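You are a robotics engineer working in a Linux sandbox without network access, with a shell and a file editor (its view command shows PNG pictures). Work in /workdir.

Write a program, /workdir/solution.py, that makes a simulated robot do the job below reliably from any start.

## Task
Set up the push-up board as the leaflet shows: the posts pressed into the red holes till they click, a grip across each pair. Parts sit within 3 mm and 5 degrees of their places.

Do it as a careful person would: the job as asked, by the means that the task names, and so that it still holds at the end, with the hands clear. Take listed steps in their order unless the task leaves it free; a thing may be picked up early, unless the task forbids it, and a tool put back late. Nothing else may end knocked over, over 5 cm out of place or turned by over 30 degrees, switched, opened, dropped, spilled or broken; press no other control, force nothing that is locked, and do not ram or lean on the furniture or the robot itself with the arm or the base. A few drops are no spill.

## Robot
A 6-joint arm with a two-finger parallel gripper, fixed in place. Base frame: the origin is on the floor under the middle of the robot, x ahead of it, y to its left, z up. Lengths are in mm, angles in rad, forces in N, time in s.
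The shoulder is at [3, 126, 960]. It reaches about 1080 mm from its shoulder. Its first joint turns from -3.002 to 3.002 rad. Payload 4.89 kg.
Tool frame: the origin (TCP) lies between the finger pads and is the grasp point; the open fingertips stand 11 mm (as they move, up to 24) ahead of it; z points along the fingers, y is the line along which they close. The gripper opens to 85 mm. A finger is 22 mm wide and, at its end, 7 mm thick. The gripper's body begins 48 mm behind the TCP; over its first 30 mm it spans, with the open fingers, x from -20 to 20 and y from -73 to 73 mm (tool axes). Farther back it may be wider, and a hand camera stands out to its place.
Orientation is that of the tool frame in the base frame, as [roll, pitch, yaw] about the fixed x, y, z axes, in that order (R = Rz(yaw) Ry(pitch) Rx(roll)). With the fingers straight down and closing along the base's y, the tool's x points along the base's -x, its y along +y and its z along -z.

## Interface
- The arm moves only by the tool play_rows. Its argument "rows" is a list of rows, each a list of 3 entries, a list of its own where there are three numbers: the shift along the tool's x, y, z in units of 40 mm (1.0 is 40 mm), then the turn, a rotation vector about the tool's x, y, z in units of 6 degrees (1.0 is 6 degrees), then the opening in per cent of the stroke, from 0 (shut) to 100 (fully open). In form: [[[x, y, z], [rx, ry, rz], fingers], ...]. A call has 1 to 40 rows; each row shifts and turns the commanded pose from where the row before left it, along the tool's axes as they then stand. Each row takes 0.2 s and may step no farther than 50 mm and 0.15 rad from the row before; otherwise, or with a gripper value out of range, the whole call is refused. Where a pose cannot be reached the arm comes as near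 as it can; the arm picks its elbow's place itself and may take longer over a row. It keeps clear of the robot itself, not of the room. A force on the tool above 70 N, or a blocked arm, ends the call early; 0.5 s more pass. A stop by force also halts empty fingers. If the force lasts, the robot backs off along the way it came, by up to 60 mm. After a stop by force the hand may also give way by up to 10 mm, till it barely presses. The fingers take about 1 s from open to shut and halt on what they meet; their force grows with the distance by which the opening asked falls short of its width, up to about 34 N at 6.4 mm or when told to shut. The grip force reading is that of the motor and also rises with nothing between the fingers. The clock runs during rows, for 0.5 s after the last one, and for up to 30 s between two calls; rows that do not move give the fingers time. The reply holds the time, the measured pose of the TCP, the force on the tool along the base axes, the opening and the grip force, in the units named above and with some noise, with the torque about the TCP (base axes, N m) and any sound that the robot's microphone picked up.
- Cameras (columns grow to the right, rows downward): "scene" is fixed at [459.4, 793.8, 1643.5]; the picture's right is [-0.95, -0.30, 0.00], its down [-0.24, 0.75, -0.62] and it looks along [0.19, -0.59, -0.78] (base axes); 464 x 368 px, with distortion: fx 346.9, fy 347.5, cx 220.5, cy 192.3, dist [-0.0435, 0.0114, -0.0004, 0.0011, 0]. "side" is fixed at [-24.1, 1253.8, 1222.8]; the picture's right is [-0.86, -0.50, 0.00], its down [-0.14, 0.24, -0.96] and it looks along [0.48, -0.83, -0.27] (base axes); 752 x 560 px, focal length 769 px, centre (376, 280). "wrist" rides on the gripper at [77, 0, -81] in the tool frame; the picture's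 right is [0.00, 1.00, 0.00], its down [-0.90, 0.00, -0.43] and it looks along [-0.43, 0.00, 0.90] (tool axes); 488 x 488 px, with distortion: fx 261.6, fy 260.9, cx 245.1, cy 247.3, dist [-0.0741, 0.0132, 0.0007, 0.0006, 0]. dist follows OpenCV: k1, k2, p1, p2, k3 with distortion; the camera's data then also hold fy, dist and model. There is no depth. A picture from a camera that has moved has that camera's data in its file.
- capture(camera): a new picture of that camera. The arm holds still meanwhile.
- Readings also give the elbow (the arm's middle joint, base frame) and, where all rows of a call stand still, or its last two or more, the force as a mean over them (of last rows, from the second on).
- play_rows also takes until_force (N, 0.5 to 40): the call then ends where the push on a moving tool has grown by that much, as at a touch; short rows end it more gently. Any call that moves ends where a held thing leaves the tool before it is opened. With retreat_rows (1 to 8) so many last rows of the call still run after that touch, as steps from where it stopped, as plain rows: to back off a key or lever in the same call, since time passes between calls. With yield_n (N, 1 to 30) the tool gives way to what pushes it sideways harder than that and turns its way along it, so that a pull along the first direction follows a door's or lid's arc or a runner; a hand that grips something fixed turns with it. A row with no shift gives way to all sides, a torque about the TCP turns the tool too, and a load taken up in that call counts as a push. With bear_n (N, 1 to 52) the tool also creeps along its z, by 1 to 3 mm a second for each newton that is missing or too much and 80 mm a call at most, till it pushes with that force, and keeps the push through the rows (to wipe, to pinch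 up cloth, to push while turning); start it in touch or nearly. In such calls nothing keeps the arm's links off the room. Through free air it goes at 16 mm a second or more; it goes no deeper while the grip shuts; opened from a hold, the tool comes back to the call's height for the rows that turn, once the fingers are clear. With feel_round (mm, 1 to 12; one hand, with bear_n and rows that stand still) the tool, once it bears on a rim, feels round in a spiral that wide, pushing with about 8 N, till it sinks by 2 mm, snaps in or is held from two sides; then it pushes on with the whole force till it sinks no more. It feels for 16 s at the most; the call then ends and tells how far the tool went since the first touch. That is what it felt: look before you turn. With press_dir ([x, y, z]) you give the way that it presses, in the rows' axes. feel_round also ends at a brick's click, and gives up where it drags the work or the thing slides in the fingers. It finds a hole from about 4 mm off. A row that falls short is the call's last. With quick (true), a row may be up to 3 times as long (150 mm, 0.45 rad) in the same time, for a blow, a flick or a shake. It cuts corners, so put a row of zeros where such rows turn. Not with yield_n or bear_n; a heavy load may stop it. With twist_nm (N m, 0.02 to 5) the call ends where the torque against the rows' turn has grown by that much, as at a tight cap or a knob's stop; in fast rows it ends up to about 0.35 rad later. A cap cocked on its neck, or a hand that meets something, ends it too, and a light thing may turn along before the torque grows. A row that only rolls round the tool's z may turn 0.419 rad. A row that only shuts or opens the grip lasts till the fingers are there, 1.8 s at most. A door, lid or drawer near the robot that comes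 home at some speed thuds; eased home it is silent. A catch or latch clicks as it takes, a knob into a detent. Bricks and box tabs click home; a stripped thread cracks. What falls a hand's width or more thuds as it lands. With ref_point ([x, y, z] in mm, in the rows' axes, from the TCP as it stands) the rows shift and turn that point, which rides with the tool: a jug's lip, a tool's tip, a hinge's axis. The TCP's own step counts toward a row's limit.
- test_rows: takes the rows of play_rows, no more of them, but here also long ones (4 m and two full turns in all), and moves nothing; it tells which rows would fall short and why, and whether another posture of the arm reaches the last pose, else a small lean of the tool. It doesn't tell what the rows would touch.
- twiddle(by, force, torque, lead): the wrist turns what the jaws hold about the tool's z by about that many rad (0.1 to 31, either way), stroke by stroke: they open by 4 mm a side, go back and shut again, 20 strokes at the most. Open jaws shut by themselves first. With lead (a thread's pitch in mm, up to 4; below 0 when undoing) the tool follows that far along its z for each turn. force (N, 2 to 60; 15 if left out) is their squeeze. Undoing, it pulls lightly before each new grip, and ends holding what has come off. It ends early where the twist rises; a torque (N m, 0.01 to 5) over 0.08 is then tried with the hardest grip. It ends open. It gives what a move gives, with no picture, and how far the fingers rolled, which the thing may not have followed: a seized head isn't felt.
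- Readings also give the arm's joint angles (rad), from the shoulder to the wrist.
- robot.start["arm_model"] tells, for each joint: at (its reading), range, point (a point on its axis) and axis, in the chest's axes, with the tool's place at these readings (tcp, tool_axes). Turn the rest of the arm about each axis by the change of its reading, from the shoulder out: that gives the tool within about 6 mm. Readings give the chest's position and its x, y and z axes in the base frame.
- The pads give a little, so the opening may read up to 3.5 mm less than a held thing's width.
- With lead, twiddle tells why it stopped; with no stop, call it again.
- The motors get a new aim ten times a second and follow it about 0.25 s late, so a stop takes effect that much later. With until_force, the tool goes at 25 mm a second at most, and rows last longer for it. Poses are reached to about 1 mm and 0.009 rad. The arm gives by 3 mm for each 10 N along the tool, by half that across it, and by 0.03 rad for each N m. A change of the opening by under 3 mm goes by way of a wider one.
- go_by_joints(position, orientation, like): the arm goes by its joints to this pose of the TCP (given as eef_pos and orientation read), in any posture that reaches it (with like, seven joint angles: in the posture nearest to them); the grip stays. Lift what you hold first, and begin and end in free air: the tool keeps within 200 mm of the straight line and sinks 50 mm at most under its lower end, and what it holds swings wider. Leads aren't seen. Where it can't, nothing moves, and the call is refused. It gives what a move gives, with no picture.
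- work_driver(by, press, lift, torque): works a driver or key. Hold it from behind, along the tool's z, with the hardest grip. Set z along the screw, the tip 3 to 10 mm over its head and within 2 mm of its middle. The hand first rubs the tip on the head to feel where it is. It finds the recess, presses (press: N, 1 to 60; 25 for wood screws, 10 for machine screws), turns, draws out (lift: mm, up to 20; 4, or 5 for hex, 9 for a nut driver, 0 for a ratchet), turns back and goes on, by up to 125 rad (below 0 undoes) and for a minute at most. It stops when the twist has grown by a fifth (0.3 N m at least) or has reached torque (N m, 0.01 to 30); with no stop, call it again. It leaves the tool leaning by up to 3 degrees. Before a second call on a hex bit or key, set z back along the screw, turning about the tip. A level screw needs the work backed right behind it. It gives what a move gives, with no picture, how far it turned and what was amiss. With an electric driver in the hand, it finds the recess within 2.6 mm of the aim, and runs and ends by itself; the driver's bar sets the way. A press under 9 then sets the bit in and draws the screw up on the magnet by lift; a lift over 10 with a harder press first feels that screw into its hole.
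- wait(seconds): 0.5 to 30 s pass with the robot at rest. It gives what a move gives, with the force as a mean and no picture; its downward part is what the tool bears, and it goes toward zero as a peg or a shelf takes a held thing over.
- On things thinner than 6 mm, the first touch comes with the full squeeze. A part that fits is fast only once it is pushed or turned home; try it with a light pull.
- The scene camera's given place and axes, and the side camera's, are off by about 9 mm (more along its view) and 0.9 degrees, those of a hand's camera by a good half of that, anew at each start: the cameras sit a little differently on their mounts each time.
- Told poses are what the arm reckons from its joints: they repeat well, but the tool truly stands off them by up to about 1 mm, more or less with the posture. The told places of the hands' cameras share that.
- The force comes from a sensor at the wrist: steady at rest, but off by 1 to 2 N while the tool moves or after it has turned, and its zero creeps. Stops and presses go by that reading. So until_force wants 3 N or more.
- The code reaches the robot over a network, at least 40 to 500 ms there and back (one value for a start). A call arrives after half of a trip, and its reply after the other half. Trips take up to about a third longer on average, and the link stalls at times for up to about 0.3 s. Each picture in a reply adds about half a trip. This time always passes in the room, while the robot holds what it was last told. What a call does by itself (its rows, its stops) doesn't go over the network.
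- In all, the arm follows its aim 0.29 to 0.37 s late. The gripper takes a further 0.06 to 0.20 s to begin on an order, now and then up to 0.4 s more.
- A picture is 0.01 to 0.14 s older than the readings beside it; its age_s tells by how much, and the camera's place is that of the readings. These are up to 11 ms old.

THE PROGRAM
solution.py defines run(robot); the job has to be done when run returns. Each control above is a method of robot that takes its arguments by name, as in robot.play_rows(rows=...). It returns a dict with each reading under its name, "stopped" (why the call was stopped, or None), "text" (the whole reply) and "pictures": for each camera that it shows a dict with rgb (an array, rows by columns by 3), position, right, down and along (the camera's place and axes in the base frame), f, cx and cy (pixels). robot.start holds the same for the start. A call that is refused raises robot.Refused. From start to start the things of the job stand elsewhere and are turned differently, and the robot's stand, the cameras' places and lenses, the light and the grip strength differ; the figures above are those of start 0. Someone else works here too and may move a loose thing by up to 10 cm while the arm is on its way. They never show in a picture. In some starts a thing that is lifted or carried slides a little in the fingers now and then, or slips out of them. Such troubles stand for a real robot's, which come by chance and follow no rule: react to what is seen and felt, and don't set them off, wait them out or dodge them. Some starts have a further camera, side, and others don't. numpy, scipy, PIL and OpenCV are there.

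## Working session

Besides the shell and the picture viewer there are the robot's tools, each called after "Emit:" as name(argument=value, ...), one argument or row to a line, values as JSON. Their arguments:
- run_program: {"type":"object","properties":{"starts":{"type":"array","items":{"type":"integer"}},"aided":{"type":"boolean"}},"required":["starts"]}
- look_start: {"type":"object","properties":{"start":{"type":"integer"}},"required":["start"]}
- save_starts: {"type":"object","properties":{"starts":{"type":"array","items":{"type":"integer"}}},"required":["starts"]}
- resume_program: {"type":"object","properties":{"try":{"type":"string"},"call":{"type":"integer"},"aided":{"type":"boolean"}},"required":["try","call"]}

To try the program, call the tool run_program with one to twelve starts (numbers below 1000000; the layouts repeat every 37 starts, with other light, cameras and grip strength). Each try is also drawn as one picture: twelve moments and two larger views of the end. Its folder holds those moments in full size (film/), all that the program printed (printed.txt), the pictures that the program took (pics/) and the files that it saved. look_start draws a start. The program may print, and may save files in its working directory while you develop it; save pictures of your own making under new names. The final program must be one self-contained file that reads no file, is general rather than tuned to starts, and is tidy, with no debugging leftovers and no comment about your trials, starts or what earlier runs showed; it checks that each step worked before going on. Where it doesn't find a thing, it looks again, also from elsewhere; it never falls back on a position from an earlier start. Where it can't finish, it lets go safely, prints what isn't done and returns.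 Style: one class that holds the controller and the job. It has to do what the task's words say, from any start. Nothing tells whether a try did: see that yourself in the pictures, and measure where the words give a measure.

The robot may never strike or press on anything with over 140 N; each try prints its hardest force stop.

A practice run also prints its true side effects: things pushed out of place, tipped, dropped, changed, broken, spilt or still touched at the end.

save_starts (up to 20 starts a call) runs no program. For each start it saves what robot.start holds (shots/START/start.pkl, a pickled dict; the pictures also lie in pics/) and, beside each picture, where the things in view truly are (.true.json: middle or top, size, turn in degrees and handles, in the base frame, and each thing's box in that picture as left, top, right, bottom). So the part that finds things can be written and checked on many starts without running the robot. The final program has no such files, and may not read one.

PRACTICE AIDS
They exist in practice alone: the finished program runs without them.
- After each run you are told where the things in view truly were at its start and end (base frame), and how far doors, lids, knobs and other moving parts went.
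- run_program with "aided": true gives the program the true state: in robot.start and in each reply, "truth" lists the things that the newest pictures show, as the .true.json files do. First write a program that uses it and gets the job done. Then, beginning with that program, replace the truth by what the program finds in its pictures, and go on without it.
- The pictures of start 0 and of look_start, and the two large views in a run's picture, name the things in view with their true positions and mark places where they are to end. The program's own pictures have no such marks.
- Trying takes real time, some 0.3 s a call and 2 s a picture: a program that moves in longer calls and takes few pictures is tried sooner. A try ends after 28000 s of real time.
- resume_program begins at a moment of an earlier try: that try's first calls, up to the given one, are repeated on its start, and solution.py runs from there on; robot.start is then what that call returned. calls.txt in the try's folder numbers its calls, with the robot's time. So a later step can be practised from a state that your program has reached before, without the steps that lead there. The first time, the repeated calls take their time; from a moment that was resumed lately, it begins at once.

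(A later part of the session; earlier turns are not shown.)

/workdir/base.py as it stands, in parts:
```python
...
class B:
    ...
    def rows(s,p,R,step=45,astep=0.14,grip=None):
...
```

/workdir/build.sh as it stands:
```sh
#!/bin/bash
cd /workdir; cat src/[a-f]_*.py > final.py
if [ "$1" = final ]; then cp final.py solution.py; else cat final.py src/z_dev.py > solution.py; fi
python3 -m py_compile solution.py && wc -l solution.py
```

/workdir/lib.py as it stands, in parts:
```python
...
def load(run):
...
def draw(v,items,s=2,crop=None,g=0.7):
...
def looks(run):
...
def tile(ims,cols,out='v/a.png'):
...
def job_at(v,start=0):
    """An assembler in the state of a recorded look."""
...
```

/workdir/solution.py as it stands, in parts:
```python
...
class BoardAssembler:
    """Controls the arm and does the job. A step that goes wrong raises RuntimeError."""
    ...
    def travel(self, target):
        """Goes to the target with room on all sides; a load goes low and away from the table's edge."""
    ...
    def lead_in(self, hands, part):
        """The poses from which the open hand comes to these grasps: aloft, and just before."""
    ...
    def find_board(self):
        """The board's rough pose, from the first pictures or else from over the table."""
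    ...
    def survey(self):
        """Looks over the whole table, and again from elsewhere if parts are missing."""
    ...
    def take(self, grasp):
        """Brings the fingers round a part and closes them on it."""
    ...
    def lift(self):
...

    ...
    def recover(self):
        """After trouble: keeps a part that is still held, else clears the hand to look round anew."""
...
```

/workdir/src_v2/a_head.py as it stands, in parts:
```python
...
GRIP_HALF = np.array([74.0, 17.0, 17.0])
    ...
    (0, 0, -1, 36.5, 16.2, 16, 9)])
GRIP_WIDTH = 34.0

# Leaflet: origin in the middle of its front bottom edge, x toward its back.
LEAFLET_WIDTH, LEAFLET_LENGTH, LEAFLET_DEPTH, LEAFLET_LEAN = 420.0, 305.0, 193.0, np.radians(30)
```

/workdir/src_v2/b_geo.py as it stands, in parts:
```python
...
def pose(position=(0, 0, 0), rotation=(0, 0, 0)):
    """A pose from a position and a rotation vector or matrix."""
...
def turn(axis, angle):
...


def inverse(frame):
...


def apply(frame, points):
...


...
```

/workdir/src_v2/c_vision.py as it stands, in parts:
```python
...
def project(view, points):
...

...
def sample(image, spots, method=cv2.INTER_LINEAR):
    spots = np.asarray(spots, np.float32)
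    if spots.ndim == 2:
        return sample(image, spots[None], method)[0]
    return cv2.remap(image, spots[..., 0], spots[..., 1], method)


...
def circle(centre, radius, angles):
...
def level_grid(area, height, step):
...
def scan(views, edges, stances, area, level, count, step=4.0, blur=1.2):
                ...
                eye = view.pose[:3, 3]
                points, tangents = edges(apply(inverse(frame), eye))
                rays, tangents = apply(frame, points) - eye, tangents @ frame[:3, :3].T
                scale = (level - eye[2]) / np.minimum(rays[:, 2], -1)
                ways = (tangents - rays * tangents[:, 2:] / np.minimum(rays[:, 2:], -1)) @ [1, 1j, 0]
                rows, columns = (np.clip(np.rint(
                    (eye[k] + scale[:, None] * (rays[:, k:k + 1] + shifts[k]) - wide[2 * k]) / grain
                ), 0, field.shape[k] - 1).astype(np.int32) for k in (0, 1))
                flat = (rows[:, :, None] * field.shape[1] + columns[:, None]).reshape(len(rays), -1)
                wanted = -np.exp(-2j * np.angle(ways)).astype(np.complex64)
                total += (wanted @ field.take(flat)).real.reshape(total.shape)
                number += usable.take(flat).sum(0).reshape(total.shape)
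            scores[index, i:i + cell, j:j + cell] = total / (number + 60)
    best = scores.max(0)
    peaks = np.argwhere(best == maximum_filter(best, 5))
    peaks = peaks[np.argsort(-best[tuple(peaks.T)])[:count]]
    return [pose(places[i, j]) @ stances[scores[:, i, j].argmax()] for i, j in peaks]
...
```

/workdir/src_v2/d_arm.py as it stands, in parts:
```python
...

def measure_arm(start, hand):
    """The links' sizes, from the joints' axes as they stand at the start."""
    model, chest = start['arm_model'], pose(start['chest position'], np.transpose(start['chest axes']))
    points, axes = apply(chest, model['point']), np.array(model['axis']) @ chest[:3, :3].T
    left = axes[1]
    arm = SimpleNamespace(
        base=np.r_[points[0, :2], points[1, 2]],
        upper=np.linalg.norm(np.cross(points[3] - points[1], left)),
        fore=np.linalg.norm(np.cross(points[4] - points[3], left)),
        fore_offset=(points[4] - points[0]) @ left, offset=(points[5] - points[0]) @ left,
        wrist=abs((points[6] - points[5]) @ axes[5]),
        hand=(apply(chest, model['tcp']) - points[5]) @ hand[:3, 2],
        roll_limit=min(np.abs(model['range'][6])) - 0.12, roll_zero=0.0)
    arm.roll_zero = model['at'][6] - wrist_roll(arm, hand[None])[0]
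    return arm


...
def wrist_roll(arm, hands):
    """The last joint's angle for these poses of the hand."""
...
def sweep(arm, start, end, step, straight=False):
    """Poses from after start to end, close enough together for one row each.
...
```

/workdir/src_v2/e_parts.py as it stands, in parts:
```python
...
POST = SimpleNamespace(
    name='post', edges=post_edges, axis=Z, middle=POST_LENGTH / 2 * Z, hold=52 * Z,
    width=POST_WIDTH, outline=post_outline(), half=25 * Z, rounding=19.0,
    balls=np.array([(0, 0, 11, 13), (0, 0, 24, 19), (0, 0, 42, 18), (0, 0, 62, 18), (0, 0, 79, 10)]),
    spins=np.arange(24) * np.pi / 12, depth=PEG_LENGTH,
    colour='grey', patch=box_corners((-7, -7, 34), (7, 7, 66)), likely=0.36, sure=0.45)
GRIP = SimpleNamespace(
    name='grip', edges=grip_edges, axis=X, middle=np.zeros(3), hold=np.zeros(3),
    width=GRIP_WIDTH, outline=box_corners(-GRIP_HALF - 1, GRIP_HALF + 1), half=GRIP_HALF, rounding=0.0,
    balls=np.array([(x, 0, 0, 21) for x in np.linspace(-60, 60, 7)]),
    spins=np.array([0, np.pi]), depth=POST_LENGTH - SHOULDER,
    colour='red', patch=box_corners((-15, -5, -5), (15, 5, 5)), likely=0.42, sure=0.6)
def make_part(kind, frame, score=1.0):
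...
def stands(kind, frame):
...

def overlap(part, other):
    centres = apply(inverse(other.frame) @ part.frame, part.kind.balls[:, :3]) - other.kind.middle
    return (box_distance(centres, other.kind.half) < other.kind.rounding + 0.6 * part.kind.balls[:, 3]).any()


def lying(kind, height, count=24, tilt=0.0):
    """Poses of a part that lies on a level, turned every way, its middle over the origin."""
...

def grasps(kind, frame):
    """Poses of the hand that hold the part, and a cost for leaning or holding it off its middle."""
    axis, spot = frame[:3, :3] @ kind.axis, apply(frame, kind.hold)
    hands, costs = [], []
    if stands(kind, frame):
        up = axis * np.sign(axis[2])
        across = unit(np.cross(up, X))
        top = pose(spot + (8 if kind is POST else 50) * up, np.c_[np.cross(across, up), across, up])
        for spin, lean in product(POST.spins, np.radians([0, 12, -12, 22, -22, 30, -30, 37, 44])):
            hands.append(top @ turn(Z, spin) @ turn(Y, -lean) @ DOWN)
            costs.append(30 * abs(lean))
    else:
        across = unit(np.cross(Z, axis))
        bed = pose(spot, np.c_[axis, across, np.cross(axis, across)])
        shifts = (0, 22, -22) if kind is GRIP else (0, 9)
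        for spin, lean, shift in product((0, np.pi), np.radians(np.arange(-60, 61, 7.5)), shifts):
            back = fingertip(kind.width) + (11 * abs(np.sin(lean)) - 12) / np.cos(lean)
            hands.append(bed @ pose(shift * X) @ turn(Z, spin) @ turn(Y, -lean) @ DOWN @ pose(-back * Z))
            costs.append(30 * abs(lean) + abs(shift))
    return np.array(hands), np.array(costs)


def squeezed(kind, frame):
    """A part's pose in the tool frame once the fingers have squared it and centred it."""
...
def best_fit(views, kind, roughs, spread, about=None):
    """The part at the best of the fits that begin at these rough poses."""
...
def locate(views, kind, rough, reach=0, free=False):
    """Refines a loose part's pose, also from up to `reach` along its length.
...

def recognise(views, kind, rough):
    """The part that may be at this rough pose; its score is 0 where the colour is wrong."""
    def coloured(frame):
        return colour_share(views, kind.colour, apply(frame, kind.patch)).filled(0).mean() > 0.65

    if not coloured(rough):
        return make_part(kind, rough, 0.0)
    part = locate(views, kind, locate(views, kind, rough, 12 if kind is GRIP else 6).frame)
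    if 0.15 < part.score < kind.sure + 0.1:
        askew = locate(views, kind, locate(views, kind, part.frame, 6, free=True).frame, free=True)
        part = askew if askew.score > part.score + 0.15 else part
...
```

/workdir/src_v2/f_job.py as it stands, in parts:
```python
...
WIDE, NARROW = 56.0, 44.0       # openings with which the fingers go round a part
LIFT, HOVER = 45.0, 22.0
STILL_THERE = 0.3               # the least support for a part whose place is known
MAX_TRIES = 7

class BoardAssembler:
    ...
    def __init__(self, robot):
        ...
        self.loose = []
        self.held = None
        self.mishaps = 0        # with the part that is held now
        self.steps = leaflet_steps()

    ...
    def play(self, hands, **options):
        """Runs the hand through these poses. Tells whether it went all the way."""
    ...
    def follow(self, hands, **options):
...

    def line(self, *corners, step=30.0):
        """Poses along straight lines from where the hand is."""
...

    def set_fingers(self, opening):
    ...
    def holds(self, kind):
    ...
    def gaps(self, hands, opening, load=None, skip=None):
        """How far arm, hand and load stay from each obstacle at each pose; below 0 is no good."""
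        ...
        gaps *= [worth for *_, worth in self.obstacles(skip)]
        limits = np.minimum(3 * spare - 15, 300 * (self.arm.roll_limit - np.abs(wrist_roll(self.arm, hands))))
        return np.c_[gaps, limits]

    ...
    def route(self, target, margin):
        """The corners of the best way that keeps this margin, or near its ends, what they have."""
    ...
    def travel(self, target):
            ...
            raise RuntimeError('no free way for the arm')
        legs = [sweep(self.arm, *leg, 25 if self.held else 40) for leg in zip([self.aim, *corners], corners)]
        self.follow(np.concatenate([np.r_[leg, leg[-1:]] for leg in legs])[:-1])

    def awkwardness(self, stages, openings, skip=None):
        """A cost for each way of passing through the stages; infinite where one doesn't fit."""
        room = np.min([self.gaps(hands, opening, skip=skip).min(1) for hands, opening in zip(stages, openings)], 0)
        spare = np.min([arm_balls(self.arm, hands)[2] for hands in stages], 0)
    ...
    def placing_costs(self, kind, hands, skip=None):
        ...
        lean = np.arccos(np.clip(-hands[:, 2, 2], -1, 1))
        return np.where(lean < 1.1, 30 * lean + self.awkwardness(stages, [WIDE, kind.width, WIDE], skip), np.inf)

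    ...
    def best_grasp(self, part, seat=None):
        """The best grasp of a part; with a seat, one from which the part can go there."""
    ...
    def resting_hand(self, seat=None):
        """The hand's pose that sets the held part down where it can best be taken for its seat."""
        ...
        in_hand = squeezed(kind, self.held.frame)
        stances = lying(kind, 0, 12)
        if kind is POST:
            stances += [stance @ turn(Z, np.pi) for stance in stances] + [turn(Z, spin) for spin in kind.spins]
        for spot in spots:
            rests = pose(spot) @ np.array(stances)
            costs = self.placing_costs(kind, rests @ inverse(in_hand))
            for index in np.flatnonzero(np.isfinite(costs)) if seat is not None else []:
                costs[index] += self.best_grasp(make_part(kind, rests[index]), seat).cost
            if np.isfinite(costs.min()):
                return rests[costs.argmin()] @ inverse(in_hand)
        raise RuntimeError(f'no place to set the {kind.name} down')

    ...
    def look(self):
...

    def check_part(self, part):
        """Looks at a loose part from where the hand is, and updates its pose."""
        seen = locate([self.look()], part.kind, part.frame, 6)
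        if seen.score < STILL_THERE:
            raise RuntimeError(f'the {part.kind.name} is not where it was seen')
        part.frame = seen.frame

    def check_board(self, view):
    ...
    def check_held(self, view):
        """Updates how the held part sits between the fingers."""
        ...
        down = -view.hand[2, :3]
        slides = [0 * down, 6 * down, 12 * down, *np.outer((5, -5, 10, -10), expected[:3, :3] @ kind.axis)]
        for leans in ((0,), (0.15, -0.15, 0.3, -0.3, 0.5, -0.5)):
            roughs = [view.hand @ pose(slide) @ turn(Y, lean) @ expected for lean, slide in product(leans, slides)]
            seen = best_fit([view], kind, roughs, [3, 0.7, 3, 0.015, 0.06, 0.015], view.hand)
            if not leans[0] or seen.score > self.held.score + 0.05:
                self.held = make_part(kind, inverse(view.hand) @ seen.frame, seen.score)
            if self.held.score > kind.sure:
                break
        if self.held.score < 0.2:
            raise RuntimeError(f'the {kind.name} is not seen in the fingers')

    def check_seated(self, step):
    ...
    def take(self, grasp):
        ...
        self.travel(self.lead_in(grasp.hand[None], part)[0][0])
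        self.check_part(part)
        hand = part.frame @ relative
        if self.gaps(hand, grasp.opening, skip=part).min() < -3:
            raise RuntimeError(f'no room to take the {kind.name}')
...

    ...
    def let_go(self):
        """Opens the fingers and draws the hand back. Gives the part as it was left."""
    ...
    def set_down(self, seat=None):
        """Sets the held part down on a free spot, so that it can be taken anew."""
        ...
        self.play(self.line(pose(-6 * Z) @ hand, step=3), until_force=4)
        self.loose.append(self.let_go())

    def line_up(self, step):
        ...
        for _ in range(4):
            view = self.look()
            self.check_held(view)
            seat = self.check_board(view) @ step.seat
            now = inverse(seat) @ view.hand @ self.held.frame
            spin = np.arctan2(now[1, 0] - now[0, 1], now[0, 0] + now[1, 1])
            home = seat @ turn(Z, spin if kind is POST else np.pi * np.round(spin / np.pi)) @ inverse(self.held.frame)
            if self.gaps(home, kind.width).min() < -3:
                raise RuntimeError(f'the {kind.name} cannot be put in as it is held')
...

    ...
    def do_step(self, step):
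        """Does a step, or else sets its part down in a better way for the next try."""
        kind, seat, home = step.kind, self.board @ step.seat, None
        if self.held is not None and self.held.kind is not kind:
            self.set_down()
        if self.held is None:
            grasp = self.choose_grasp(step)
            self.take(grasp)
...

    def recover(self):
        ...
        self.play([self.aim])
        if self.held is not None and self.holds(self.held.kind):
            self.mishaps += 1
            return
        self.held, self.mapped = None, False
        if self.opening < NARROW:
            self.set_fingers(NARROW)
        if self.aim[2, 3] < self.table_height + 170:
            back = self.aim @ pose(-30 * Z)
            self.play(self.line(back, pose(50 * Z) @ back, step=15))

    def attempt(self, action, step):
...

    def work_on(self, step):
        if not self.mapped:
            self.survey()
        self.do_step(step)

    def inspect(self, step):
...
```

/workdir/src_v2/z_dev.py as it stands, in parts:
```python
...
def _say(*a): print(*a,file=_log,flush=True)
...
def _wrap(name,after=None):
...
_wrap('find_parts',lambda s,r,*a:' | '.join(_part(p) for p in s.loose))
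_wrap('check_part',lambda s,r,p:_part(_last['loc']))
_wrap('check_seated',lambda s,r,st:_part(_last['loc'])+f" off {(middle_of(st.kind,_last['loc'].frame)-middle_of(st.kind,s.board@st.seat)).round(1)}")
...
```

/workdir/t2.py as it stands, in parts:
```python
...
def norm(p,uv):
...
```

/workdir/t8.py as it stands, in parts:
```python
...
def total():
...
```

View /workdir/v/a.png

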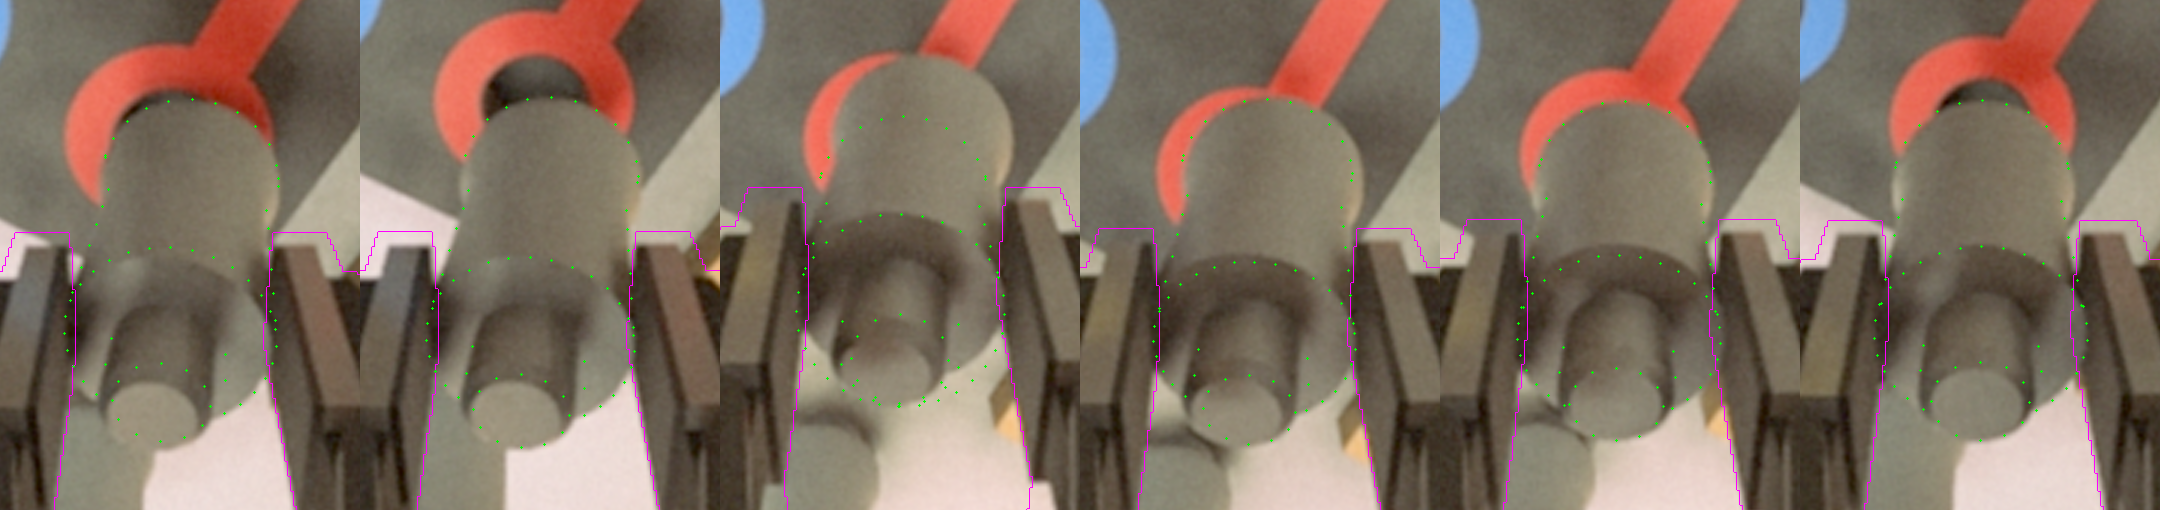

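```bash
cd /workdir && python3 - <<'EOF'
import re
def sub(f,a,b,n=1):
    s=open(f).read(); assert s.count(a)>=1,(f,a); assert n==0 or s.count(a)==n,(f,a,s.count(a)); open(f,'w').write(s.replace(a,b))
V,A,P,J='src/c_vision.py','src/d_arm.py','src/e_parts.py','src/f_job.py'
sub(V,"""    if spots.ndim == 2:
        return sample""","""    if not spots.size:
        return np.zeros(spots.shape[:-1] + image.shape[2:], image.dtype)
    if spots.ndim == 2:
        return sample""")
sub(V,"""flat = (rows[:, :, None] * field.shape[1] + columns[:, None]).reshape(len(rays), -1)""",
"""flat = (rows[:, :, None] * field.shape[1] + columns[:, None]).reshape(-1, total.size)""")
sub(P,"""def recognise(views""",'''def read_roll(view, frame):
    """A lying grip's pose, rolled as its end blocks show: plain, grooved or with their sockets up."""
    frame = max((frame @ turn(X, quarters * np.pi / 2) for quarters in range(4)), key=lambda rolled: rolled[2, 2])
    tone = np.log(cv2.GaussianBlur(view.rgb.astype(np.float32).mean(2), (0, 0), 0.5) + 10)
    tops = level_grid((42, 69, -8, 8.1), GRIP_HALF[2], 0.5)
    spots = project(view, apply(frame, np.r_[tops, tops * [-1, 1, 1]]))
    shown = sample(view.free, spots, cv2.INTER_NEAREST).all(1)
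    if shown.any():
        profile = sample(tone, spots)[shown].mean(0)
        depths = np.minimum(profile[:-16], profile[16:]) - profile[8:-8]
        if depths.max() > 0.2:
            return frame @ turn(X, np.copysign(np.pi / 2, len(depths) // 2 - depths.argmax()))
    return frame


def recognise(views''')
sub(P,'''def grasps(kind, frame):''','''def resting(kind, in_hand):
    """Poses in which a part held like this can be left on a level at the origin.

    A grip whose sockets don't face down is left on an edge, so that it tips a quarter turn onward.
    """
    level = lying(kind, 0, 12)
    if kind is POST:
        return level + [rest @ turn(Z, np.pi) for rest in level] + [turn(Z, spin) for spin in kind.spins]
    if abs(in_hand[1, 2]) < 0.7 and in_hand[2, 2] < 0.3:
        return level
    roll = TIPPING if abs(in_hand[1, 2]) > 0.7 else TIPPING + np.pi / 2
    rise = GRIP_HALF[2] * (np.cos(TIPPING) + np.sin(TIPPING) - 1)
    return [pose(rise * Z) @ rest @ turn(X, side * roll) for rest in level for side in (1, -1)]


def grasps(kind, frame):''')
sub('src/a_head.py',"GRIP_WIDTH = 34.0\n","GRIP_WIDTH = 34.0\nTIPPING = np.radians(35)    # tilted this far on an edge, it falls back onto its face\n")
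# body limit
sub(J,"""        limits = np.minimum(3 * spare - 15, 300 * (self.arm.roll_limit - np.abs(wrist_roll(self.arm, hands))))
        return np.c_[gaps, limits]""","""        from_body = np.linalg.norm((links[:, :WRIST_BALLS] - self.arm.base)[..., :2], axis=2).min(1) - BODY_ROOM
        roll_left = self.arm.roll_limit - np.abs(wrist_roll(self.arm, hands))
        return np.c_[gaps, 3 * spare - 15, 2 * from_body, 300 * roll_left]""")
sub(A,"def measure_arm(","WRIST_BALLS = 12    # so many of the balls that cover the arm belong to its wrist\nBODY_ROOM = 148.0   # their middles keep this far from the first joint's axis\n\n\ndef measure_arm(")
sub(J,"""        legs = [sweep(self.arm, *leg, 25 if self.held else 40) for leg in zip([self.aim, *corners], corners)]
        self.follow(np.concatenate([np.r_[leg, leg[-1:]] for leg in legs])[:-1])
""",'''        legs = [sweep(self.arm, *leg, 25 if self.held else 40) for leg in zip([self.aim, *corners], corners)]
        if self.held:
            self.carry(np.concatenate(legs))
        else:
            self.follow(np.concatenate([np.r_[leg, leg[-1:]] for leg in legs])[:-1])
''')
sub(J,'''    def line(self, *corners''','''    def carry(self, hands):
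        """Moves a load gently, a stretch at a time; halts where it touches or slides."""
        width = self.reading['opening']
        for first in range(0, len(hands), 5):
            self.follow(hands[first:first + 5], until_force=6)
            if abs(self.reading['opening'] - width) > 1.3:
                raise RuntimeError(f'the {self.held.kind.name} has slid in the fingers')

    def line(self, *corners''')
sub(J,"self.awkwardness(stages, [WIDE, kind.width, WIDE], skip)","self.awkwardness(stages, [NARROW, kind.width, NARROW], skip)")
sub(J,"""        stances = lying(kind, 0, 12)
        if kind is POST:
            stances += [stance @ turn(Z, np.pi) for stance in stances] + [turn(Z, spin) for spin in kind.spins]
        for spot in spots:
            rests = pose(spot) @ np.array(stances)
            costs = self.placing_costs(kind, rests @ inverse(in_hand))
            for index in np.flatnonzero(np.isfinite(costs)) if seat is not None else []:
                costs[index] += self.best_grasp(make_part(kind, rests[index]), seat).cost
""","""        for spot in spots:
            rests = pose(spot) @ np.array(resting(kind, in_hand))
            costs = self.placing_costs(kind, rests @ inverse(in_hand))
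            for index in np.flatnonzero(np.isfinite(costs)):
                part = make_part(kind, rests[index])
                if seat is not None and not on_its_side(part):
                    costs[index] += self.best_grasp(part, seat).cost
""")
sub(P,"def overlap(part, other):","def on_its_side(part):\n    return part.kind is GRIP and part.frame[2, 2] < 0.9 and abs(part.frame[2, 0]) < 0.4\n\n\ndef overlap(part, other):")
sub(J,'''    def check_part(self, part):
        """Looks at a loose part from where the hand is, and updates its pose."""
        seen = locate([self.look()], part.kind, part.frame, 6)
        if seen.score < STILL_THERE:
            raise RuntimeError(f'the {part.kind.name} is not where it was seen')
        part.frame = seen.frame
''','''    def check_part(self, part, view):
        """Updates a loose part's pose from a close view."""
        seen = locate([view], part.kind, part.frame, 6)
        if seen.score < STILL_THERE:
            raise RuntimeError(f'the {part.kind.name} is not where it was seen')
        part.frame = seen.frame
''')
sub(J,"""        self.check_part(part)
        hand = part.frame @ relative
        if self.gaps""","""        view = self.look()
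        self.check_part(part, view)
        hand = part.frame @ relative
        if kind is GRIP and not stands(kind, part.frame):
            part.frame = read_roll(view, part.frame)
            hand = pose(15 * on_its_side(part) * Z) @ hand      # leaves room to tip it
        if self.gaps""")
sub(J,"""        self.check_part(part)
        self.set_fingers(0)""","""        self.check_part(part, self.look())
        self.set_fingers(0)""")
sub(J,"""        slides = [0 * down, 6 * down, 12 * down, *np.outer((5, -5, 10, -10), expected[:3, :3] @ kind.axis)]
        for leans in ((0,), (0.15, -0.15, 0.3, -0.3, 0.5, -0.5)):
            roughs = [view.hand @ pose(slide) @ turn(Y, lean) @ expected for lean, slide in product(leans, slides)]
            seen = best_fit([view], kind, roughs, [3, 0.7, 3, 0.015, 0.06, 0.015], view.hand)
            if not leans[0] or seen.score > self.held.score + 0.05:
                self.held = make_part(kind, inverse(view.hand) @ seen.frame, seen.score)
            if self.held.score > kind.sure:
                break
        if self.held.score < 0.2:
            raise RuntimeError(f'the {kind.name} is not seen in the fingers')
""","""        lengthwise = np.outer((5, -5, 10, -10), expected[:3, :3] @ kind.axis)

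        def search(drops, leans, askew):
            roughs = [view.hand @ pose(slide) @ turn(Y, lean) @ expected
                      for lean, slide in product(leans, np.r_[np.outer(drops, down), lengthwise])]
            return best_fit([view], kind, roughs, [3, 0.7, 3, askew, 0.06, 0.015], view.hand)

        seen = search((0, 6, 12), [0], 0.015)
        if seen.score < kind.sure:
            slid = search(range(0, 31, 6), (0, 0.15, -0.15, 0.3, -0.3, 0.5, -0.5), 0.06)
            seen = slid if slid.score > seen.score + 0.05 else seen
        if seen.score < 0.2:
            raise RuntimeError(f'the {kind.name} is not seen in the fingers')
        self.held = make_part(kind, inverse(view.hand) @ seen.frame, seen.score)
""")
sub(J,"""        self.held = None
        self.set_fingers(WIDE)
        aloft, before""","""        self.held = None
        self.set_fingers(NARROW)
        aloft, before""")
sub(J,"""        self.loose.append(self.let_go())
""","""        part = self.let_go()
        self.loose.append(part)
        self.mapped &= not on_its_side(part)
""")
sub(J,"""        kind, seat, home = step.kind, self.board @ step.seat, None
        if self.held is not None and self.held.kind is not kind:
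            self.set_down()
""","""        kind, seat, home = step.kind, self.board @ step.seat, None
        if self.held is not None and self.held.kind is not kind:
            self.set_down()
            return
""")
sub(J,"""        if self.held is not None and self.holds(self.held.kind):
            self.mishaps += 1
            return
""","""        if self.held is not None and self.holds(self.held.kind):
            self.mishaps += 1
            self.play(self.line(pose(15 * Z) @ self.aim, step=5))
            return
""")
sub(J,"""            back = self.aim @ pose(-30 * Z)
            self.play(self.line(back, pose(50 * Z) @ back, step=15))
""","""            self.play(self.line(self.aim @ pose(-30 * Z), step=15))
            self.play(self.line(pose(50 * Z) @ self.aim, step=15))
""")
sub(J,'''    def work_on(self, step):
        if not self.mapped:
''','''    def work_on(self, step):
        if self.held is not None and self.mishaps < 4:
            self.check_held(self.look())
        if not self.mapped:
''')
sub(J,"MAX_TRIES = 7","MAX_TRIES = 12")
sub('src/z_dev.py',"_wrap('check_part',lambda s,r,p:","_wrap('check_part',lambda s,r,p,v:")
EOF
cat >> src/z_dev.py <<'EOF'
_rr=read_roll
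def read_roll(v,f):
    r=_rr(v,f)
    if r[2,2]<0.8: _say('roll',r[:3,2].round(2))
    return r
EOF
./build.sh; cat > t20.py <<'EOF'
from lib import *
G=pickle.load(open('/tmp/gripviews.pkl','rb'))
for run,k,v,f in G:
    r=read_roll(v,f)
    if r[2,2]<.8:
        print(run,k,(v.hand[:3,:3].T@r[:3,2]).round(2), locate([v],GRIP,r,6).score, locate([v],GRIP,r@turn(X,np.pi),6).score, locate([v],GRIP,f,6).score)
V=looks('011_start9'); v=V[244]; J=job_at(v,9)
p=[q for q in J.loose if q.kind is GRIP][0]; p.frame=read_roll(v,p.frame)
hand=pose(15*Z)@v.hand; J.loose.remove(p); J.held=make_part(GRIP,squeezed(GRIP,inverse(hand)@p.frame)); J.aim=pose(45*Z)@hand
print(J.held.frame.round(2))
t=time.time(); h=J.resting_hand(J.board@J.steps[-1].seat); print(h.round(2),time.time()-t); print((h@J.held.frame).round(2)); print(J.gaps(h,NARROW).round(1))
print([c[:3,3].round() for c in J.route(pose(HOVER*Z)@h,22)])
EOF
python3 t20.py
```

```text
1551 solution.py
011_start9 242 [-0.01 -1.   -0.  ] 0.7686998124186936 0.732904521798656 0.7039861512371933
011_start9 244 [-0.01 -1.    0.  ] 0.6731708923772105 0.5785826405925443 0.6499215932505761
011_start9 274 [-0.01 -1.   -0.  ] 0.6669735843603498 0.6599182540840074 0.660307793038933
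011_start9 276 [-0. -1. -0.] 0.5437679638028741 0.5426712600155204 0.6202392133320845
[[-1.   0.   0.  -0.4]
 [ 0.   0.  -1.   0. ]
 [-0.  -1.  -0.  25.9]
 [ 0.   0.   0.   1. ]]
[[ -0.87  -0.29   0.41 562.03]
 [ -0.5    0.5   -0.71 104.53]
 [  0.    -0.82  -0.57 802.74]
 [  0.     0.     0.     1.  ]] 0.01090860366821289
[[  0.87  -0.41   0.29 572.91]
 [  0.5    0.71  -0.5   86.31]
 [  0.     0.57   0.82 787.88]
 [  0.     0.     0.     1.  ]]
[[ 106.9    8.2  428.3  223.1  448.3  487.   132.8   77.    51.6  227.9  207.6 1305.4  452.8  779.4]]
[array([ 784., -206.,  928.]), array([684., -66., 928.]), array([684., -66., 825.]), array([562., 105., 825.])]
```

```bash
cd /workdir && cat > dev_tip.py <<'EOF'
_run=BoardAssembler.run
def _forced(self):
    global resting,on_its_side
    r0,o0=resting,on_its_side
    self.find_board(); self.survey()
    last=None
    for deg in (55,145):
        on_its_side=lambda p:p.kind is GRIP
        rise=17*(np.cos(TIPPING)+np.sin(TIPPING)-1)
        resting=lambda kind,h:[pose(rise*Z)@rest@turn(X,side*np.radians(deg)) for rest in lying(kind,0,12) for side in (1,-1)]
        part=min((p for p in self.loose if p.kind is GRIP),key=lambda p:np.linalg.norm((p.frame-self.board)[:3,3]))
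        self.take(self.best_grasp(part)); self.lift(); self.set_down(); self.look(); self.survey()
    resting,on_its_side=r0,o0
    part=min((p for p in self.loose if p.kind is GRIP),key=lambda p:np.linalg.norm((p.frame-self.board)[:3,3]))
    g=self.best_grasp(part); self.opening=WIDE
    self.travel(self.lead_in(g.hand[None],part)[0][0]); self.look()
    self.follow(self.line(g.hand)); self.look()
    self.follow(self.line(pose(100*Z)@g.hand))
BoardAssembler.run=_forced
EOF
./build.sh; cat dev_tip.py >> solution.py
```

```text
1551 solution.py
```

Emit:
run_program(
  starts=[5],
  aided=true,
)

```text
start 5: the program ran to its end; ended at 46 s after 17 calls; force stops 0; side effects: push grip is still touched; picture: runs/012_start5/film.png
truly, at the start (base frame, mm): handle grip middle [439.0, -170.0, 757.0], turned -97.0 degrees; handle grip middle [589.0, -240.0, 757.0], turned -43.0 degrees; handle post middle [733.0, 472.0, 784.0], turned -137.0 degrees; handle post middle [831.0, 515.0, 784.0], turned 93.0 degrees; handle post middle [425.0, 271.0, 784.0], turned -89.0 degrees; handle post middle [435.0, 369.0, 784.0], turned -51.0 degrees; push-up board middle [580.0, 200.0, 752.0], turned -90.0 degrees; leaflet middle [805.0, 201.0, 873.0], turned -94.0 degrees
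truly, at the end (base frame, mm): handle grip middle [419.0, -107.0, 757.0], turned -102.0 degrees; handle grip middle [589.0, -240.0, 757.0], turned -43.0 degrees; handle post middle [733.0, 472.0, 784.0], turned -137.0 degrees; handle post middle [831.0, 515.0, 784.0], turned 93.0 degrees; handle post middle [425.0, 271.0, 784.0], turned -89.0 degrees; handle post middle [435.0, 369.0, 784.0], turned -51.0 degrees; push-up board middle [580.0, 200.0, 752.0], turned -90.0 degrees
truly, parts that move: light switch rocker turns from -7 (shut) to 7 (open) degrees: 7 at the start, 7 to 7 on the way, 7 at the end
 call last):
  File "solution.py", line 1544, in run
    try: BoardAssembler(_Proxy(robot)).run()
         ~~~~~~~~~~~~~~~~~~~~~~~~~~~~~~~~~^^
  File "solution.py", line 1563, in _forced
    self.take(self.best_grasp(part)); self.lift(); self.set_down(); self.look(); self.survey()
    ~~~~~~~~~^^^^^^^^^^^^^^^^^^^^^^^
  File "solution.py", line 1508, in g
    try: r=f(self,*a,**k)
           ~^^^^^^^^^^^^^
  File "solution.py", line 1282, in take
    raise RuntimeError(f'the fingers met something on their way to the {kind.name}')
RuntimeError: the fingers met something on their way to the grip
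```

```bash
cd /workdir && tail -n 32 runs/012_start5/dev.txt | head -16 | cut -c1-220; python3 - <<'EOF'
from lib import *
V=looks('012_start5'); k=max(V); v=V[k]
tile([draw(v,[(grip_edges,f) for n,f in v.r.loose if n=='grip'],1.5)],1)
EOF
```

```text
map_room [2.2s] board [581.5 199.  764.3] rv[ 0.  0. -0.] leaflet [807. 200. 740.] lim [ 382. -455.  601.] corr [ -4.3   0.5 -12.4]
route [0.0s] 1
  #9 t15.9 n5  [732.6, 562.4, 975.4] F[-0.1, 1.0, 0.2] w85.3 g0.0
  #10 capture 
route [0.0s] 1
  #11 t19.1 n9  [522.0, 498.7, 978.1] F[0.6, 3.6, 0.7] w85.3 g0.0
  #12 capture 
route [0.0s] 1
  #13 t24.5 n19  [752.6, -200.3, 978.2] F[0.1, -1.4, 0.5] w85.3 g0.2
  #14 capture 
map_room [3.2s] board [580.9 199.1 764.4] rv[ 0.  0. -0.] leaflet [805. 198. 740.] lim [ 381. -453.  601.] corr [ -3.6  -0.4 -12.7]
find_parts [9.0s] grip [ 439.6 -170.9  756.7] ax[0.12 0.99 0.  ] s0.85 | grip [ 589.5 -240.9  756.4] ax[ 0.73 -0.69 -0.  ] s0.80 | post [734.8 471.2 782.8] ax[-0.01  0.    1.  ] s0.64 | post [425.7 269.7 782.9] ax[0.   0
route [0.0s] 1
  #15 t41.3 n16  [439.5, -171.0, 861.7] F[0.1, 3.8, 0.3] w56.4 g0.1
  #16 capture 
check_part [0.1s] grip [ 439.8 -171.6  756.2] ax[0.12 0.99 0.  ] s0.82
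```

View /workdir/v/a.png

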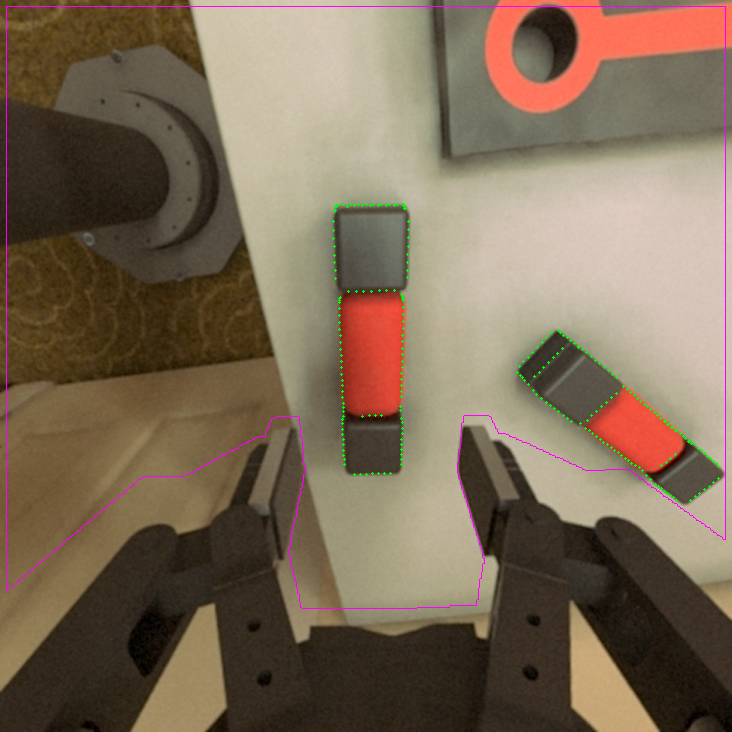

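```bash
cd /workdir && python3 - <<'EOF'
s=open('dev_tip.py').read()
s=s.replace("""        part=min((p for p in self.loose if p.kind is GRIP),key=lambda p:np.linalg.norm((p.frame-self.board)[:3,3]))
        self.take(self.best_grasp(part)); self.lift(); self.set_down(); self.look(); self.survey()
""","""        for _ in range(3):
            part=min((p for p in self.loose if p.kind is GRIP),key=lambda p:np.linalg.norm((p.frame-self.board)[:3,3]))
            try: self.take(self.best_grasp(part)); break
            except RuntimeError: self.recover(); self.survey()
        self.lift(); self.set_down(); self.look(); self.survey()
""")
open('dev_tip.py','w').write(s)
EOF
./build.sh; cat dev_tip.py >> solution.py
```

```text
1551 solution.py
```

Emit:
run_program(
  starts=[5],
  aided=true,
)

```text
start 5: the program ran to its end; ended at 314 s after 99 calls; force stops 0; side effects: none; picture: runs/013_start5/film.png
truly, at the start (base frame, mm): handle grip middle [439.0, -170.0, 757.0], turned -97.0 degrees; handle grip middle [589.0, -240.0, 757.0], turned -43.0 degrees; handle post middle [733.0, 472.0, 784.0], turned -137.0 degrees; handle post middle [831.0, 515.0, 784.0], turned 93.0 degrees; handle post middle [425.0, 271.0, 784.0], turned -89.0 degrees; handle post middle [435.0, 369.0, 784.0], turned -51.0 degrees; push-up board middle [580.0, 200.0, 752.0], turned -90.0 degrees; leaflet middle [805.0, 201.0, 873.0], turned -94.0 degrees
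truly, at the end (base frame, mm): handle grip middle [529.0, 184.0, 781.0], turned -29.0 degrees; handle grip middle [589.0, -240.0, 757.0], turned -43.0 degrees; handle post middle [733.0, 472.0, 784.0], turned -137.0 degrees; handle post middle [831.0, 515.0, 784.0], turned 93.0 degrees; handle post middle [425.0, 271.0, 784.0], turned -89.0 degrees; handle post middle [435.0, 369.0, 784.0], turned -51.0 degrees; push-up board middle [580.0, 200.0, 752.0], turned -90.0 degrees; leaflet middle [805.0, 201.0, 873.0], turned -94.0 degrees
truly, parts that move: light switch rocker turns from -7 (shut) to 7 (open) degrees: 7 at the start, 7 to 7 on the way, 7 at the end
```

```bash
cd /workdir && grep -v "^route \[.*\] [0-9]*$\|^map_room" runs/013_start5/dev.txt | sed 's/; the commanded pose.*//' | awk '/#3[4-9] /{p=1} p' | grep -v "capture $" | grep -v "w56.. g0\|w85" | cut -c1-170 | head -50; python3 - <<'EOF'
from lib import *
V=looks('013_start5'); ims=[]
for k,v in V.items():
    if v.r.held or not v.r.loose: continue
    for n,f in v.r.loose:
        if n=='grip' and np.linalg.norm(f[:3,3]-v.hand[:3,3])<120 and k>40:
            u=project(v,f[:3,3][None])[0]
            im=draw(v,[],1.6,(u[0]-100,u[1]-150,200,290),0.5); cv2.putText(im,str(k),(5,20),0,0.7,(0,255,255),2); ims.append(im)
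tile(ims[:12],6)
EOF
```

```text
  #34 t87.8 n8  [471.4, 339.3, 999.9] F[-2.2, -0.6, 0.6] w55.9 g0.1
  #36 t90.4 n6  [540.1, 540.2, 1048.4] F[-2.4, -1.1, 1.0] w55.9 g0.0
  #38 t93.0 n6  [732.2, 562.5, 975.0] F[-2.7, 0.3, 1.0] w55.9 g0.0
  #40 t96.3 n9  [521.8, 498.3, 978.7] F[-1.5, 3.6, 1.1] w55.9 g0.1
  #42 t101.5 n19  [753.1, -200.0, 978.4] F[-2.4, -1.6, 0.8] w55.9 g0.0
find_parts [31.5s] grip [ 589.9 -240.9  756. ] ax[ 0.73 -0.69 -0.  ] s0.79 | grip [532.5 185.5 782.3] ax[ 0.85 -0.53  0.01] s0.55 | post [734.  471.5 783.9] ax[-0.01  0. 
  #44 t134.3 n7  [500.8, -220.7, 954.0] F[-2.0, -0.8, 1.3] w55.9 g0.0
  #46 t137.1 n7  [449.4, 50.3, 954.6] F[-1.8, 1.9, 1.1] w55.9 g0.0
  #48 t140.7 n11  [671.4, 47.5, 954.3] F[-2.2, -3.0, 0.8] w55.9 g0.0
  #50 t143.3 n6  [622.0, 259.3, 954.0] F[-2.3, -0.5, 1.2] w55.9 g0.1
  #52 t146.5 n8  [450.5, 529.0, 954.9] F[-1.9, -2.0, 0.9] w55.9 g0.0
  #54 t150.7 n14  [671.2, 618.9, 934.4] F[-2.5, 2.5, 0.7] w55.9 g0.1
find_parts [76.3s] grip [ 589.9 -240.7  756.6] ax[ 0.73 -0.69 -0.  ] s0.77 | grip [533.5 185.2 782.1] ax[ 0.85 -0.53  0.  ] s0.56 | post [734.4 471.4 783.5] ax[-0.02  0. 
  #56 t184.5 n12  [532.5, 184.3, 863.7] F[-2.2, 0.9, 0.6] w55.9 g0.0
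check_part [0.1s] grip [534.2 184.6 780.5] ax[ 0.85 -0.52  0.01] s0.64
roll [-0.52 -0.85  0.  ]
  #58 t188.3 n8 {'until_force': 8} [534.0, 185.4, 805.8] F[-0.1, -0.1, 0.4] w55.9 g0.1
check_part [0.1s] grip [534.2 184.2 779.8] ax[ 0.85 -0.52  0.  ] s0.49
  #60 t190.8 n2  [534.0, 185.4, 806.0] F[-0.1, -0.8, 1.2] w32.1 g44.0
take [0.2s] held grip [-0.5  0.  26.2] ax[-1.    0.    0.01] s1.00
  #61 t192.7 n5  [534.0, 185.2, 851.3] F[0.2, -0.4, -0.8] w32.1 g43.9
resting_hand [0.0s] [529.6 181.  803. ] rv[ 38.6 143.2  74.5]
route [0.0s] [530. 181. 825.]
  #62 t194.7 n5 {'until_force': 6} [531.3, 182.5, 834.9] F[1.3, -0.4, -1.2] w32.1 g43.9
  #63 t196.2 n3 {'until_force': 6} [530.1, 180.5, 824.9] F[0.8, -0.6, -1.1] w32.1 g44.2
  #64 t199.1 n10 {'until_force': 4} [530.6, 180.8, 801.9] F[0.1, 0.0, 0.4] w32.1 g43.9 stopped in row 10: the force on the tool changed by as much as was asked
  #65 t200.6 n2  [530.6, 180.7, 801.9] F[0.0, 0.1, -0.2] w44.0 g0.5
  #66 t202.9 n7  [513.4, 152.0, 881.8] F[0.2, 0.0, -0.8] w44.0 g0.0
  #67 capture [('grip', 529, 184, 781, 180)]
  #69 t206.7 n9  [521.6, -128.4, 1071.0] F[-2.1, -0.6, 0.6] w55.9 g0.1
  #71 t209.5 n7  [510.6, 138.3, 997.1] F[-2.4, -1.3, 1.1] w55.9 g0.1
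  #73 t212.5 n8  [471.6, 338.8, 1000.0] F[-1.9, -0.4, 0.4] w55.9 g0.2
  #75 t215.1 n6  [540.8, 539.6, 1049.8] F[-2.4, -0.5, 0.6] w55.9 g0.0
  #77 t217.8 n6  [732.2, 562.7, 974.9] F[-2.1, 0.1, 0.2] w55.9 g0.1
  #79 t221.0 n9  [520.2, 498.2, 977.4] F[-1.6, 3.5, 0.8] w55.9 g0.2
  #81 t226.2 n19  [752.7, -200.5, 975.4] F[-2.3, -1.7, 0.6] w55.9 g0.0
find_parts [38.6s] grip [ 589.8 -241.3  755.5] ax[ 0.73 -0.69 -0.  ] s0.77 | grip [530.3 183.1 782.3] ax[ 0.88 -0.48 -0.  ] s0.54 | post [734.4 471.5 783.4] ax[-0.01  0. 
  #83 t258.9 n7  [500.3, -219.5, 953.5] F[-2.6, 0.0, 1.2] w55.9 g0.0
  #85 t261.8 n7  [451.8, 49.8, 953.8] F[-2.3, 1.2, 1.3] w55.9 g0.0
  #87 t265.4 n11  [671.2, 49.0, 954.0] F[-2.2, -3.0, 0.8] w55.9 g0.1
  #89 t268.1 n6  [620.7, 258.8, 954.2] F[-2.5, -0.6, 0.9] w55.9 g0.0
  #91 t271.2 n8  [450.0, 529.3, 954.9] F[-2.4, -2.1, 0.7] w55.9 g0.1
  #93 t275.4 n14  [671.2, 617.8, 935.3] F[-2.7, 3.0, 0.6] w55.9 g0.0
find_parts [76.3s] grip [ 589.8 -241.   756.3] ax[ 0.73 -0.69 -0.  ] s0.75 | grip [530.2 183.3 782.3] ax[ 0.87 -0.49  0.01] s0.56 | post [734.5 471.4 783.4] ax[-0.01  0. 
  #95 t309.2 n12  [529.5, 183.2, 861.3] F[-2.0, 0.8, 0.5] w55.9 g0.0
  #97 t311.2 n3  [530.7, 183.9, 792.5] F[-2.1, 0.3, 0.6] w55.9 g0.1
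  #99 t313.5 n4  [530.3, 183.1, 892.9] F[-2.5, 0.3, 0.4] w55.9 g0.0
cpu 247.267728483
```

View /workdir/v/a.png

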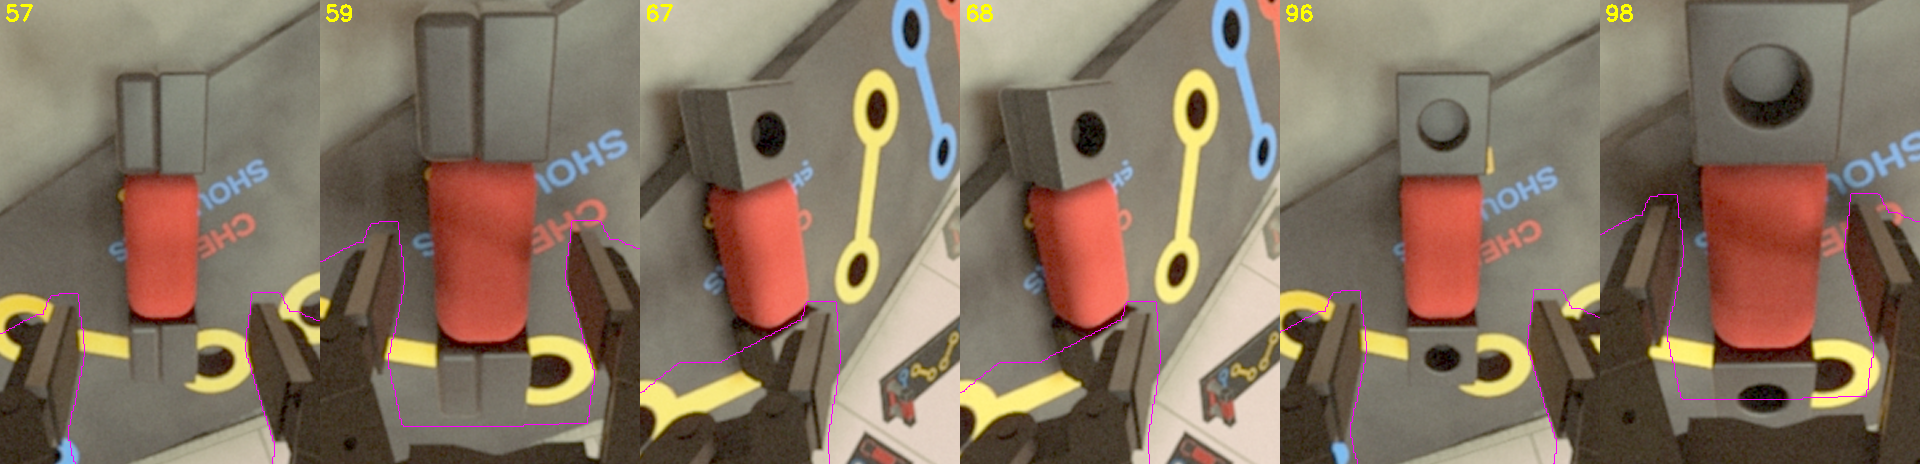

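```bash
cd /workdir && python3 - <<'EOF'
s=open('src/e_parts.py').read()
a=s.index('def read_roll'); b=s.index('def recognise')
s=s[:a]+'''def read_roll(view, frame):
    """A lying grip's pose, rolled as the tops of its end blocks show: plain, grooved or with sockets."""
    frame = max((frame @ turn(X, angle) for angle in np.arange(4) * np.pi / 2), key=lambda rolled: rolled[2, 2])
    tone = np.log(cv2.GaussianBlur(view.rgb.astype(np.float32).mean(2), (0, 0), 0.5) + 10)

    def mean_tones(rows):
        """The mean of the rows of points that show, on either end block."""
        spots = project(view, apply(frame, np.r_[rows, rows * [-1, 1, 1]] + GRIP_HALF[2] * Z))
        shown = sample(view.free, spots, cv2.INTER_NEAREST).all(1)
        return sample(tone, spots)[shown].sum(0) / max(shown.sum(), 1)

    angles = np.linspace(0, 2 * np.pi, 24)
    hole, rim = mean_tones(np.stack([circle(55 * X, radius, angles)[0] for radius in (7, 12.5)], 1))
    if rim - hole > 0.25:
        return frame @ turn(X, np.pi)
    profile = mean_tones(level_grid((42, 69, -8, 8.1), 0.0, 0.5))
    groove = np.minimum(profile[:-16], profile[16:]) - profile[8:-8]
    if groove.max() > 0.2:      # it lies off the middle, toward the cap
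        return frame @ turn(X, np.copysign(np.pi / 2, len(groove) // 2 - groove.argmax()))
    return frame


'''+s[b:]
open('src/e_parts.py','w').write(s)
EOF
cat > t21.py <<'EOF'
from lib import *
src=open('src/e_parts.py').read(); a=src.index('def read_roll'); b=src.index('def recognise')
exec(src[a:b].replace("    if rim - hole >","    D.append(rim-hole)\n    if rim - hole >")); D=[]
G=pickle.load(open('/tmp/gripviews.pkl','rb'))
V=looks('013_start5')
for k in (57,59,96,98):
    v=V[k]; f=min((f for n,f in v.r.loose if n=='grip'),key=lambda f:np.linalg.norm(f[:3,3]-v.hand[:3,3])); G.append(('013',k,v,locate([v],GRIP,f,6).frame))
up=[]
for run,k,v,f in G:
    r=read_roll(v,f)
    if r[2,2]<.8: print(run,k,(v.hand[:3,:3].T@r[:3,2]).round(2),round(D[-1],2))
    else: up.append(D[-1])
print(np.sort(up)[[0,-3,-2,-1]])
EOF
python3 t21.py; ./build.sh
```

```text
011_start9 242 [-0.01 -1.   -0.  ] 0.04
011_start9 244 [-0.01 -1.    0.  ] 0.04
011_start9 274 [-0.01 -1.   -0.  ] 0.03
011_start9 276 [-0. -1. -0.] 0.03
013 57 [-0.01 -1.    0.  ] 0.01
013 59 [-0. -1.  0.] 0.01
013 96 [ 0.   -0.01  1.  ] 0.92
013 98 [ 0.01 -0.    1.  ] 0.99
[-0.05321112  0.08147621  0.08700858  0.11058012]
1558 solution.py
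```

Emit:
resume_program(
  try="013_start5",
  call=96,
  aided=true,
)

```text
start 5: the program ran to its end; ended at 968 s after 228 calls; force stops 0; side effects: none; picture: runs/014_start5/film.png
truly, at the start (base frame, mm): handle grip middle [439.0, -170.0, 757.0], turned -97.0 degrees; handle grip middle [589.0, -240.0, 757.0], turned -43.0 degrees; handle post middle [733.0, 472.0, 784.0], turned -137.0 degrees; handle post middle [831.0, 515.0, 784.0], turned 93.0 degrees; handle post middle [425.0, 271.0, 784.0], turned -89.0 degrees; handle post middle [435.0, 369.0, 784.0], turned -51.0 degrees; push-up board middle [580.0, 200.0, 752.0], turned -90.0 degrees; leaflet middle [805.0, 201.0, 873.0], turned -94.0 degrees
truly, at the end (base frame, mm): handle grip middle [579.0, 442.0, 836.0], turned 0.0 degrees; handle grip middle [579.0, -43.0, 836.0], turned 0.0 degrees; handle post middle [524.0, 443.0, 790.0], turned -138.0 degrees; handle post middle [634.0, 443.0, 790.0], turned 79.0 degrees; handle post middle [525.0, -43.0, 790.0], turned -134.0 degrees; handle post middle [635.0, -43.0, 790.0], turned -94.0 degrees; push-up board middle [579.0, 200.0, 752.0], turned -90.0 degrees; leaflet middle [805.0, 201.0, 873.0], turned -94.0 degrees
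truly, parts that move: light switch rocker turns from -7 (shut) to 7 (open) degrees: 7 at the start, 7 to 7 on the way, 7 at the end
left grip: the grip slipped out of the fingers
the board is set up
```

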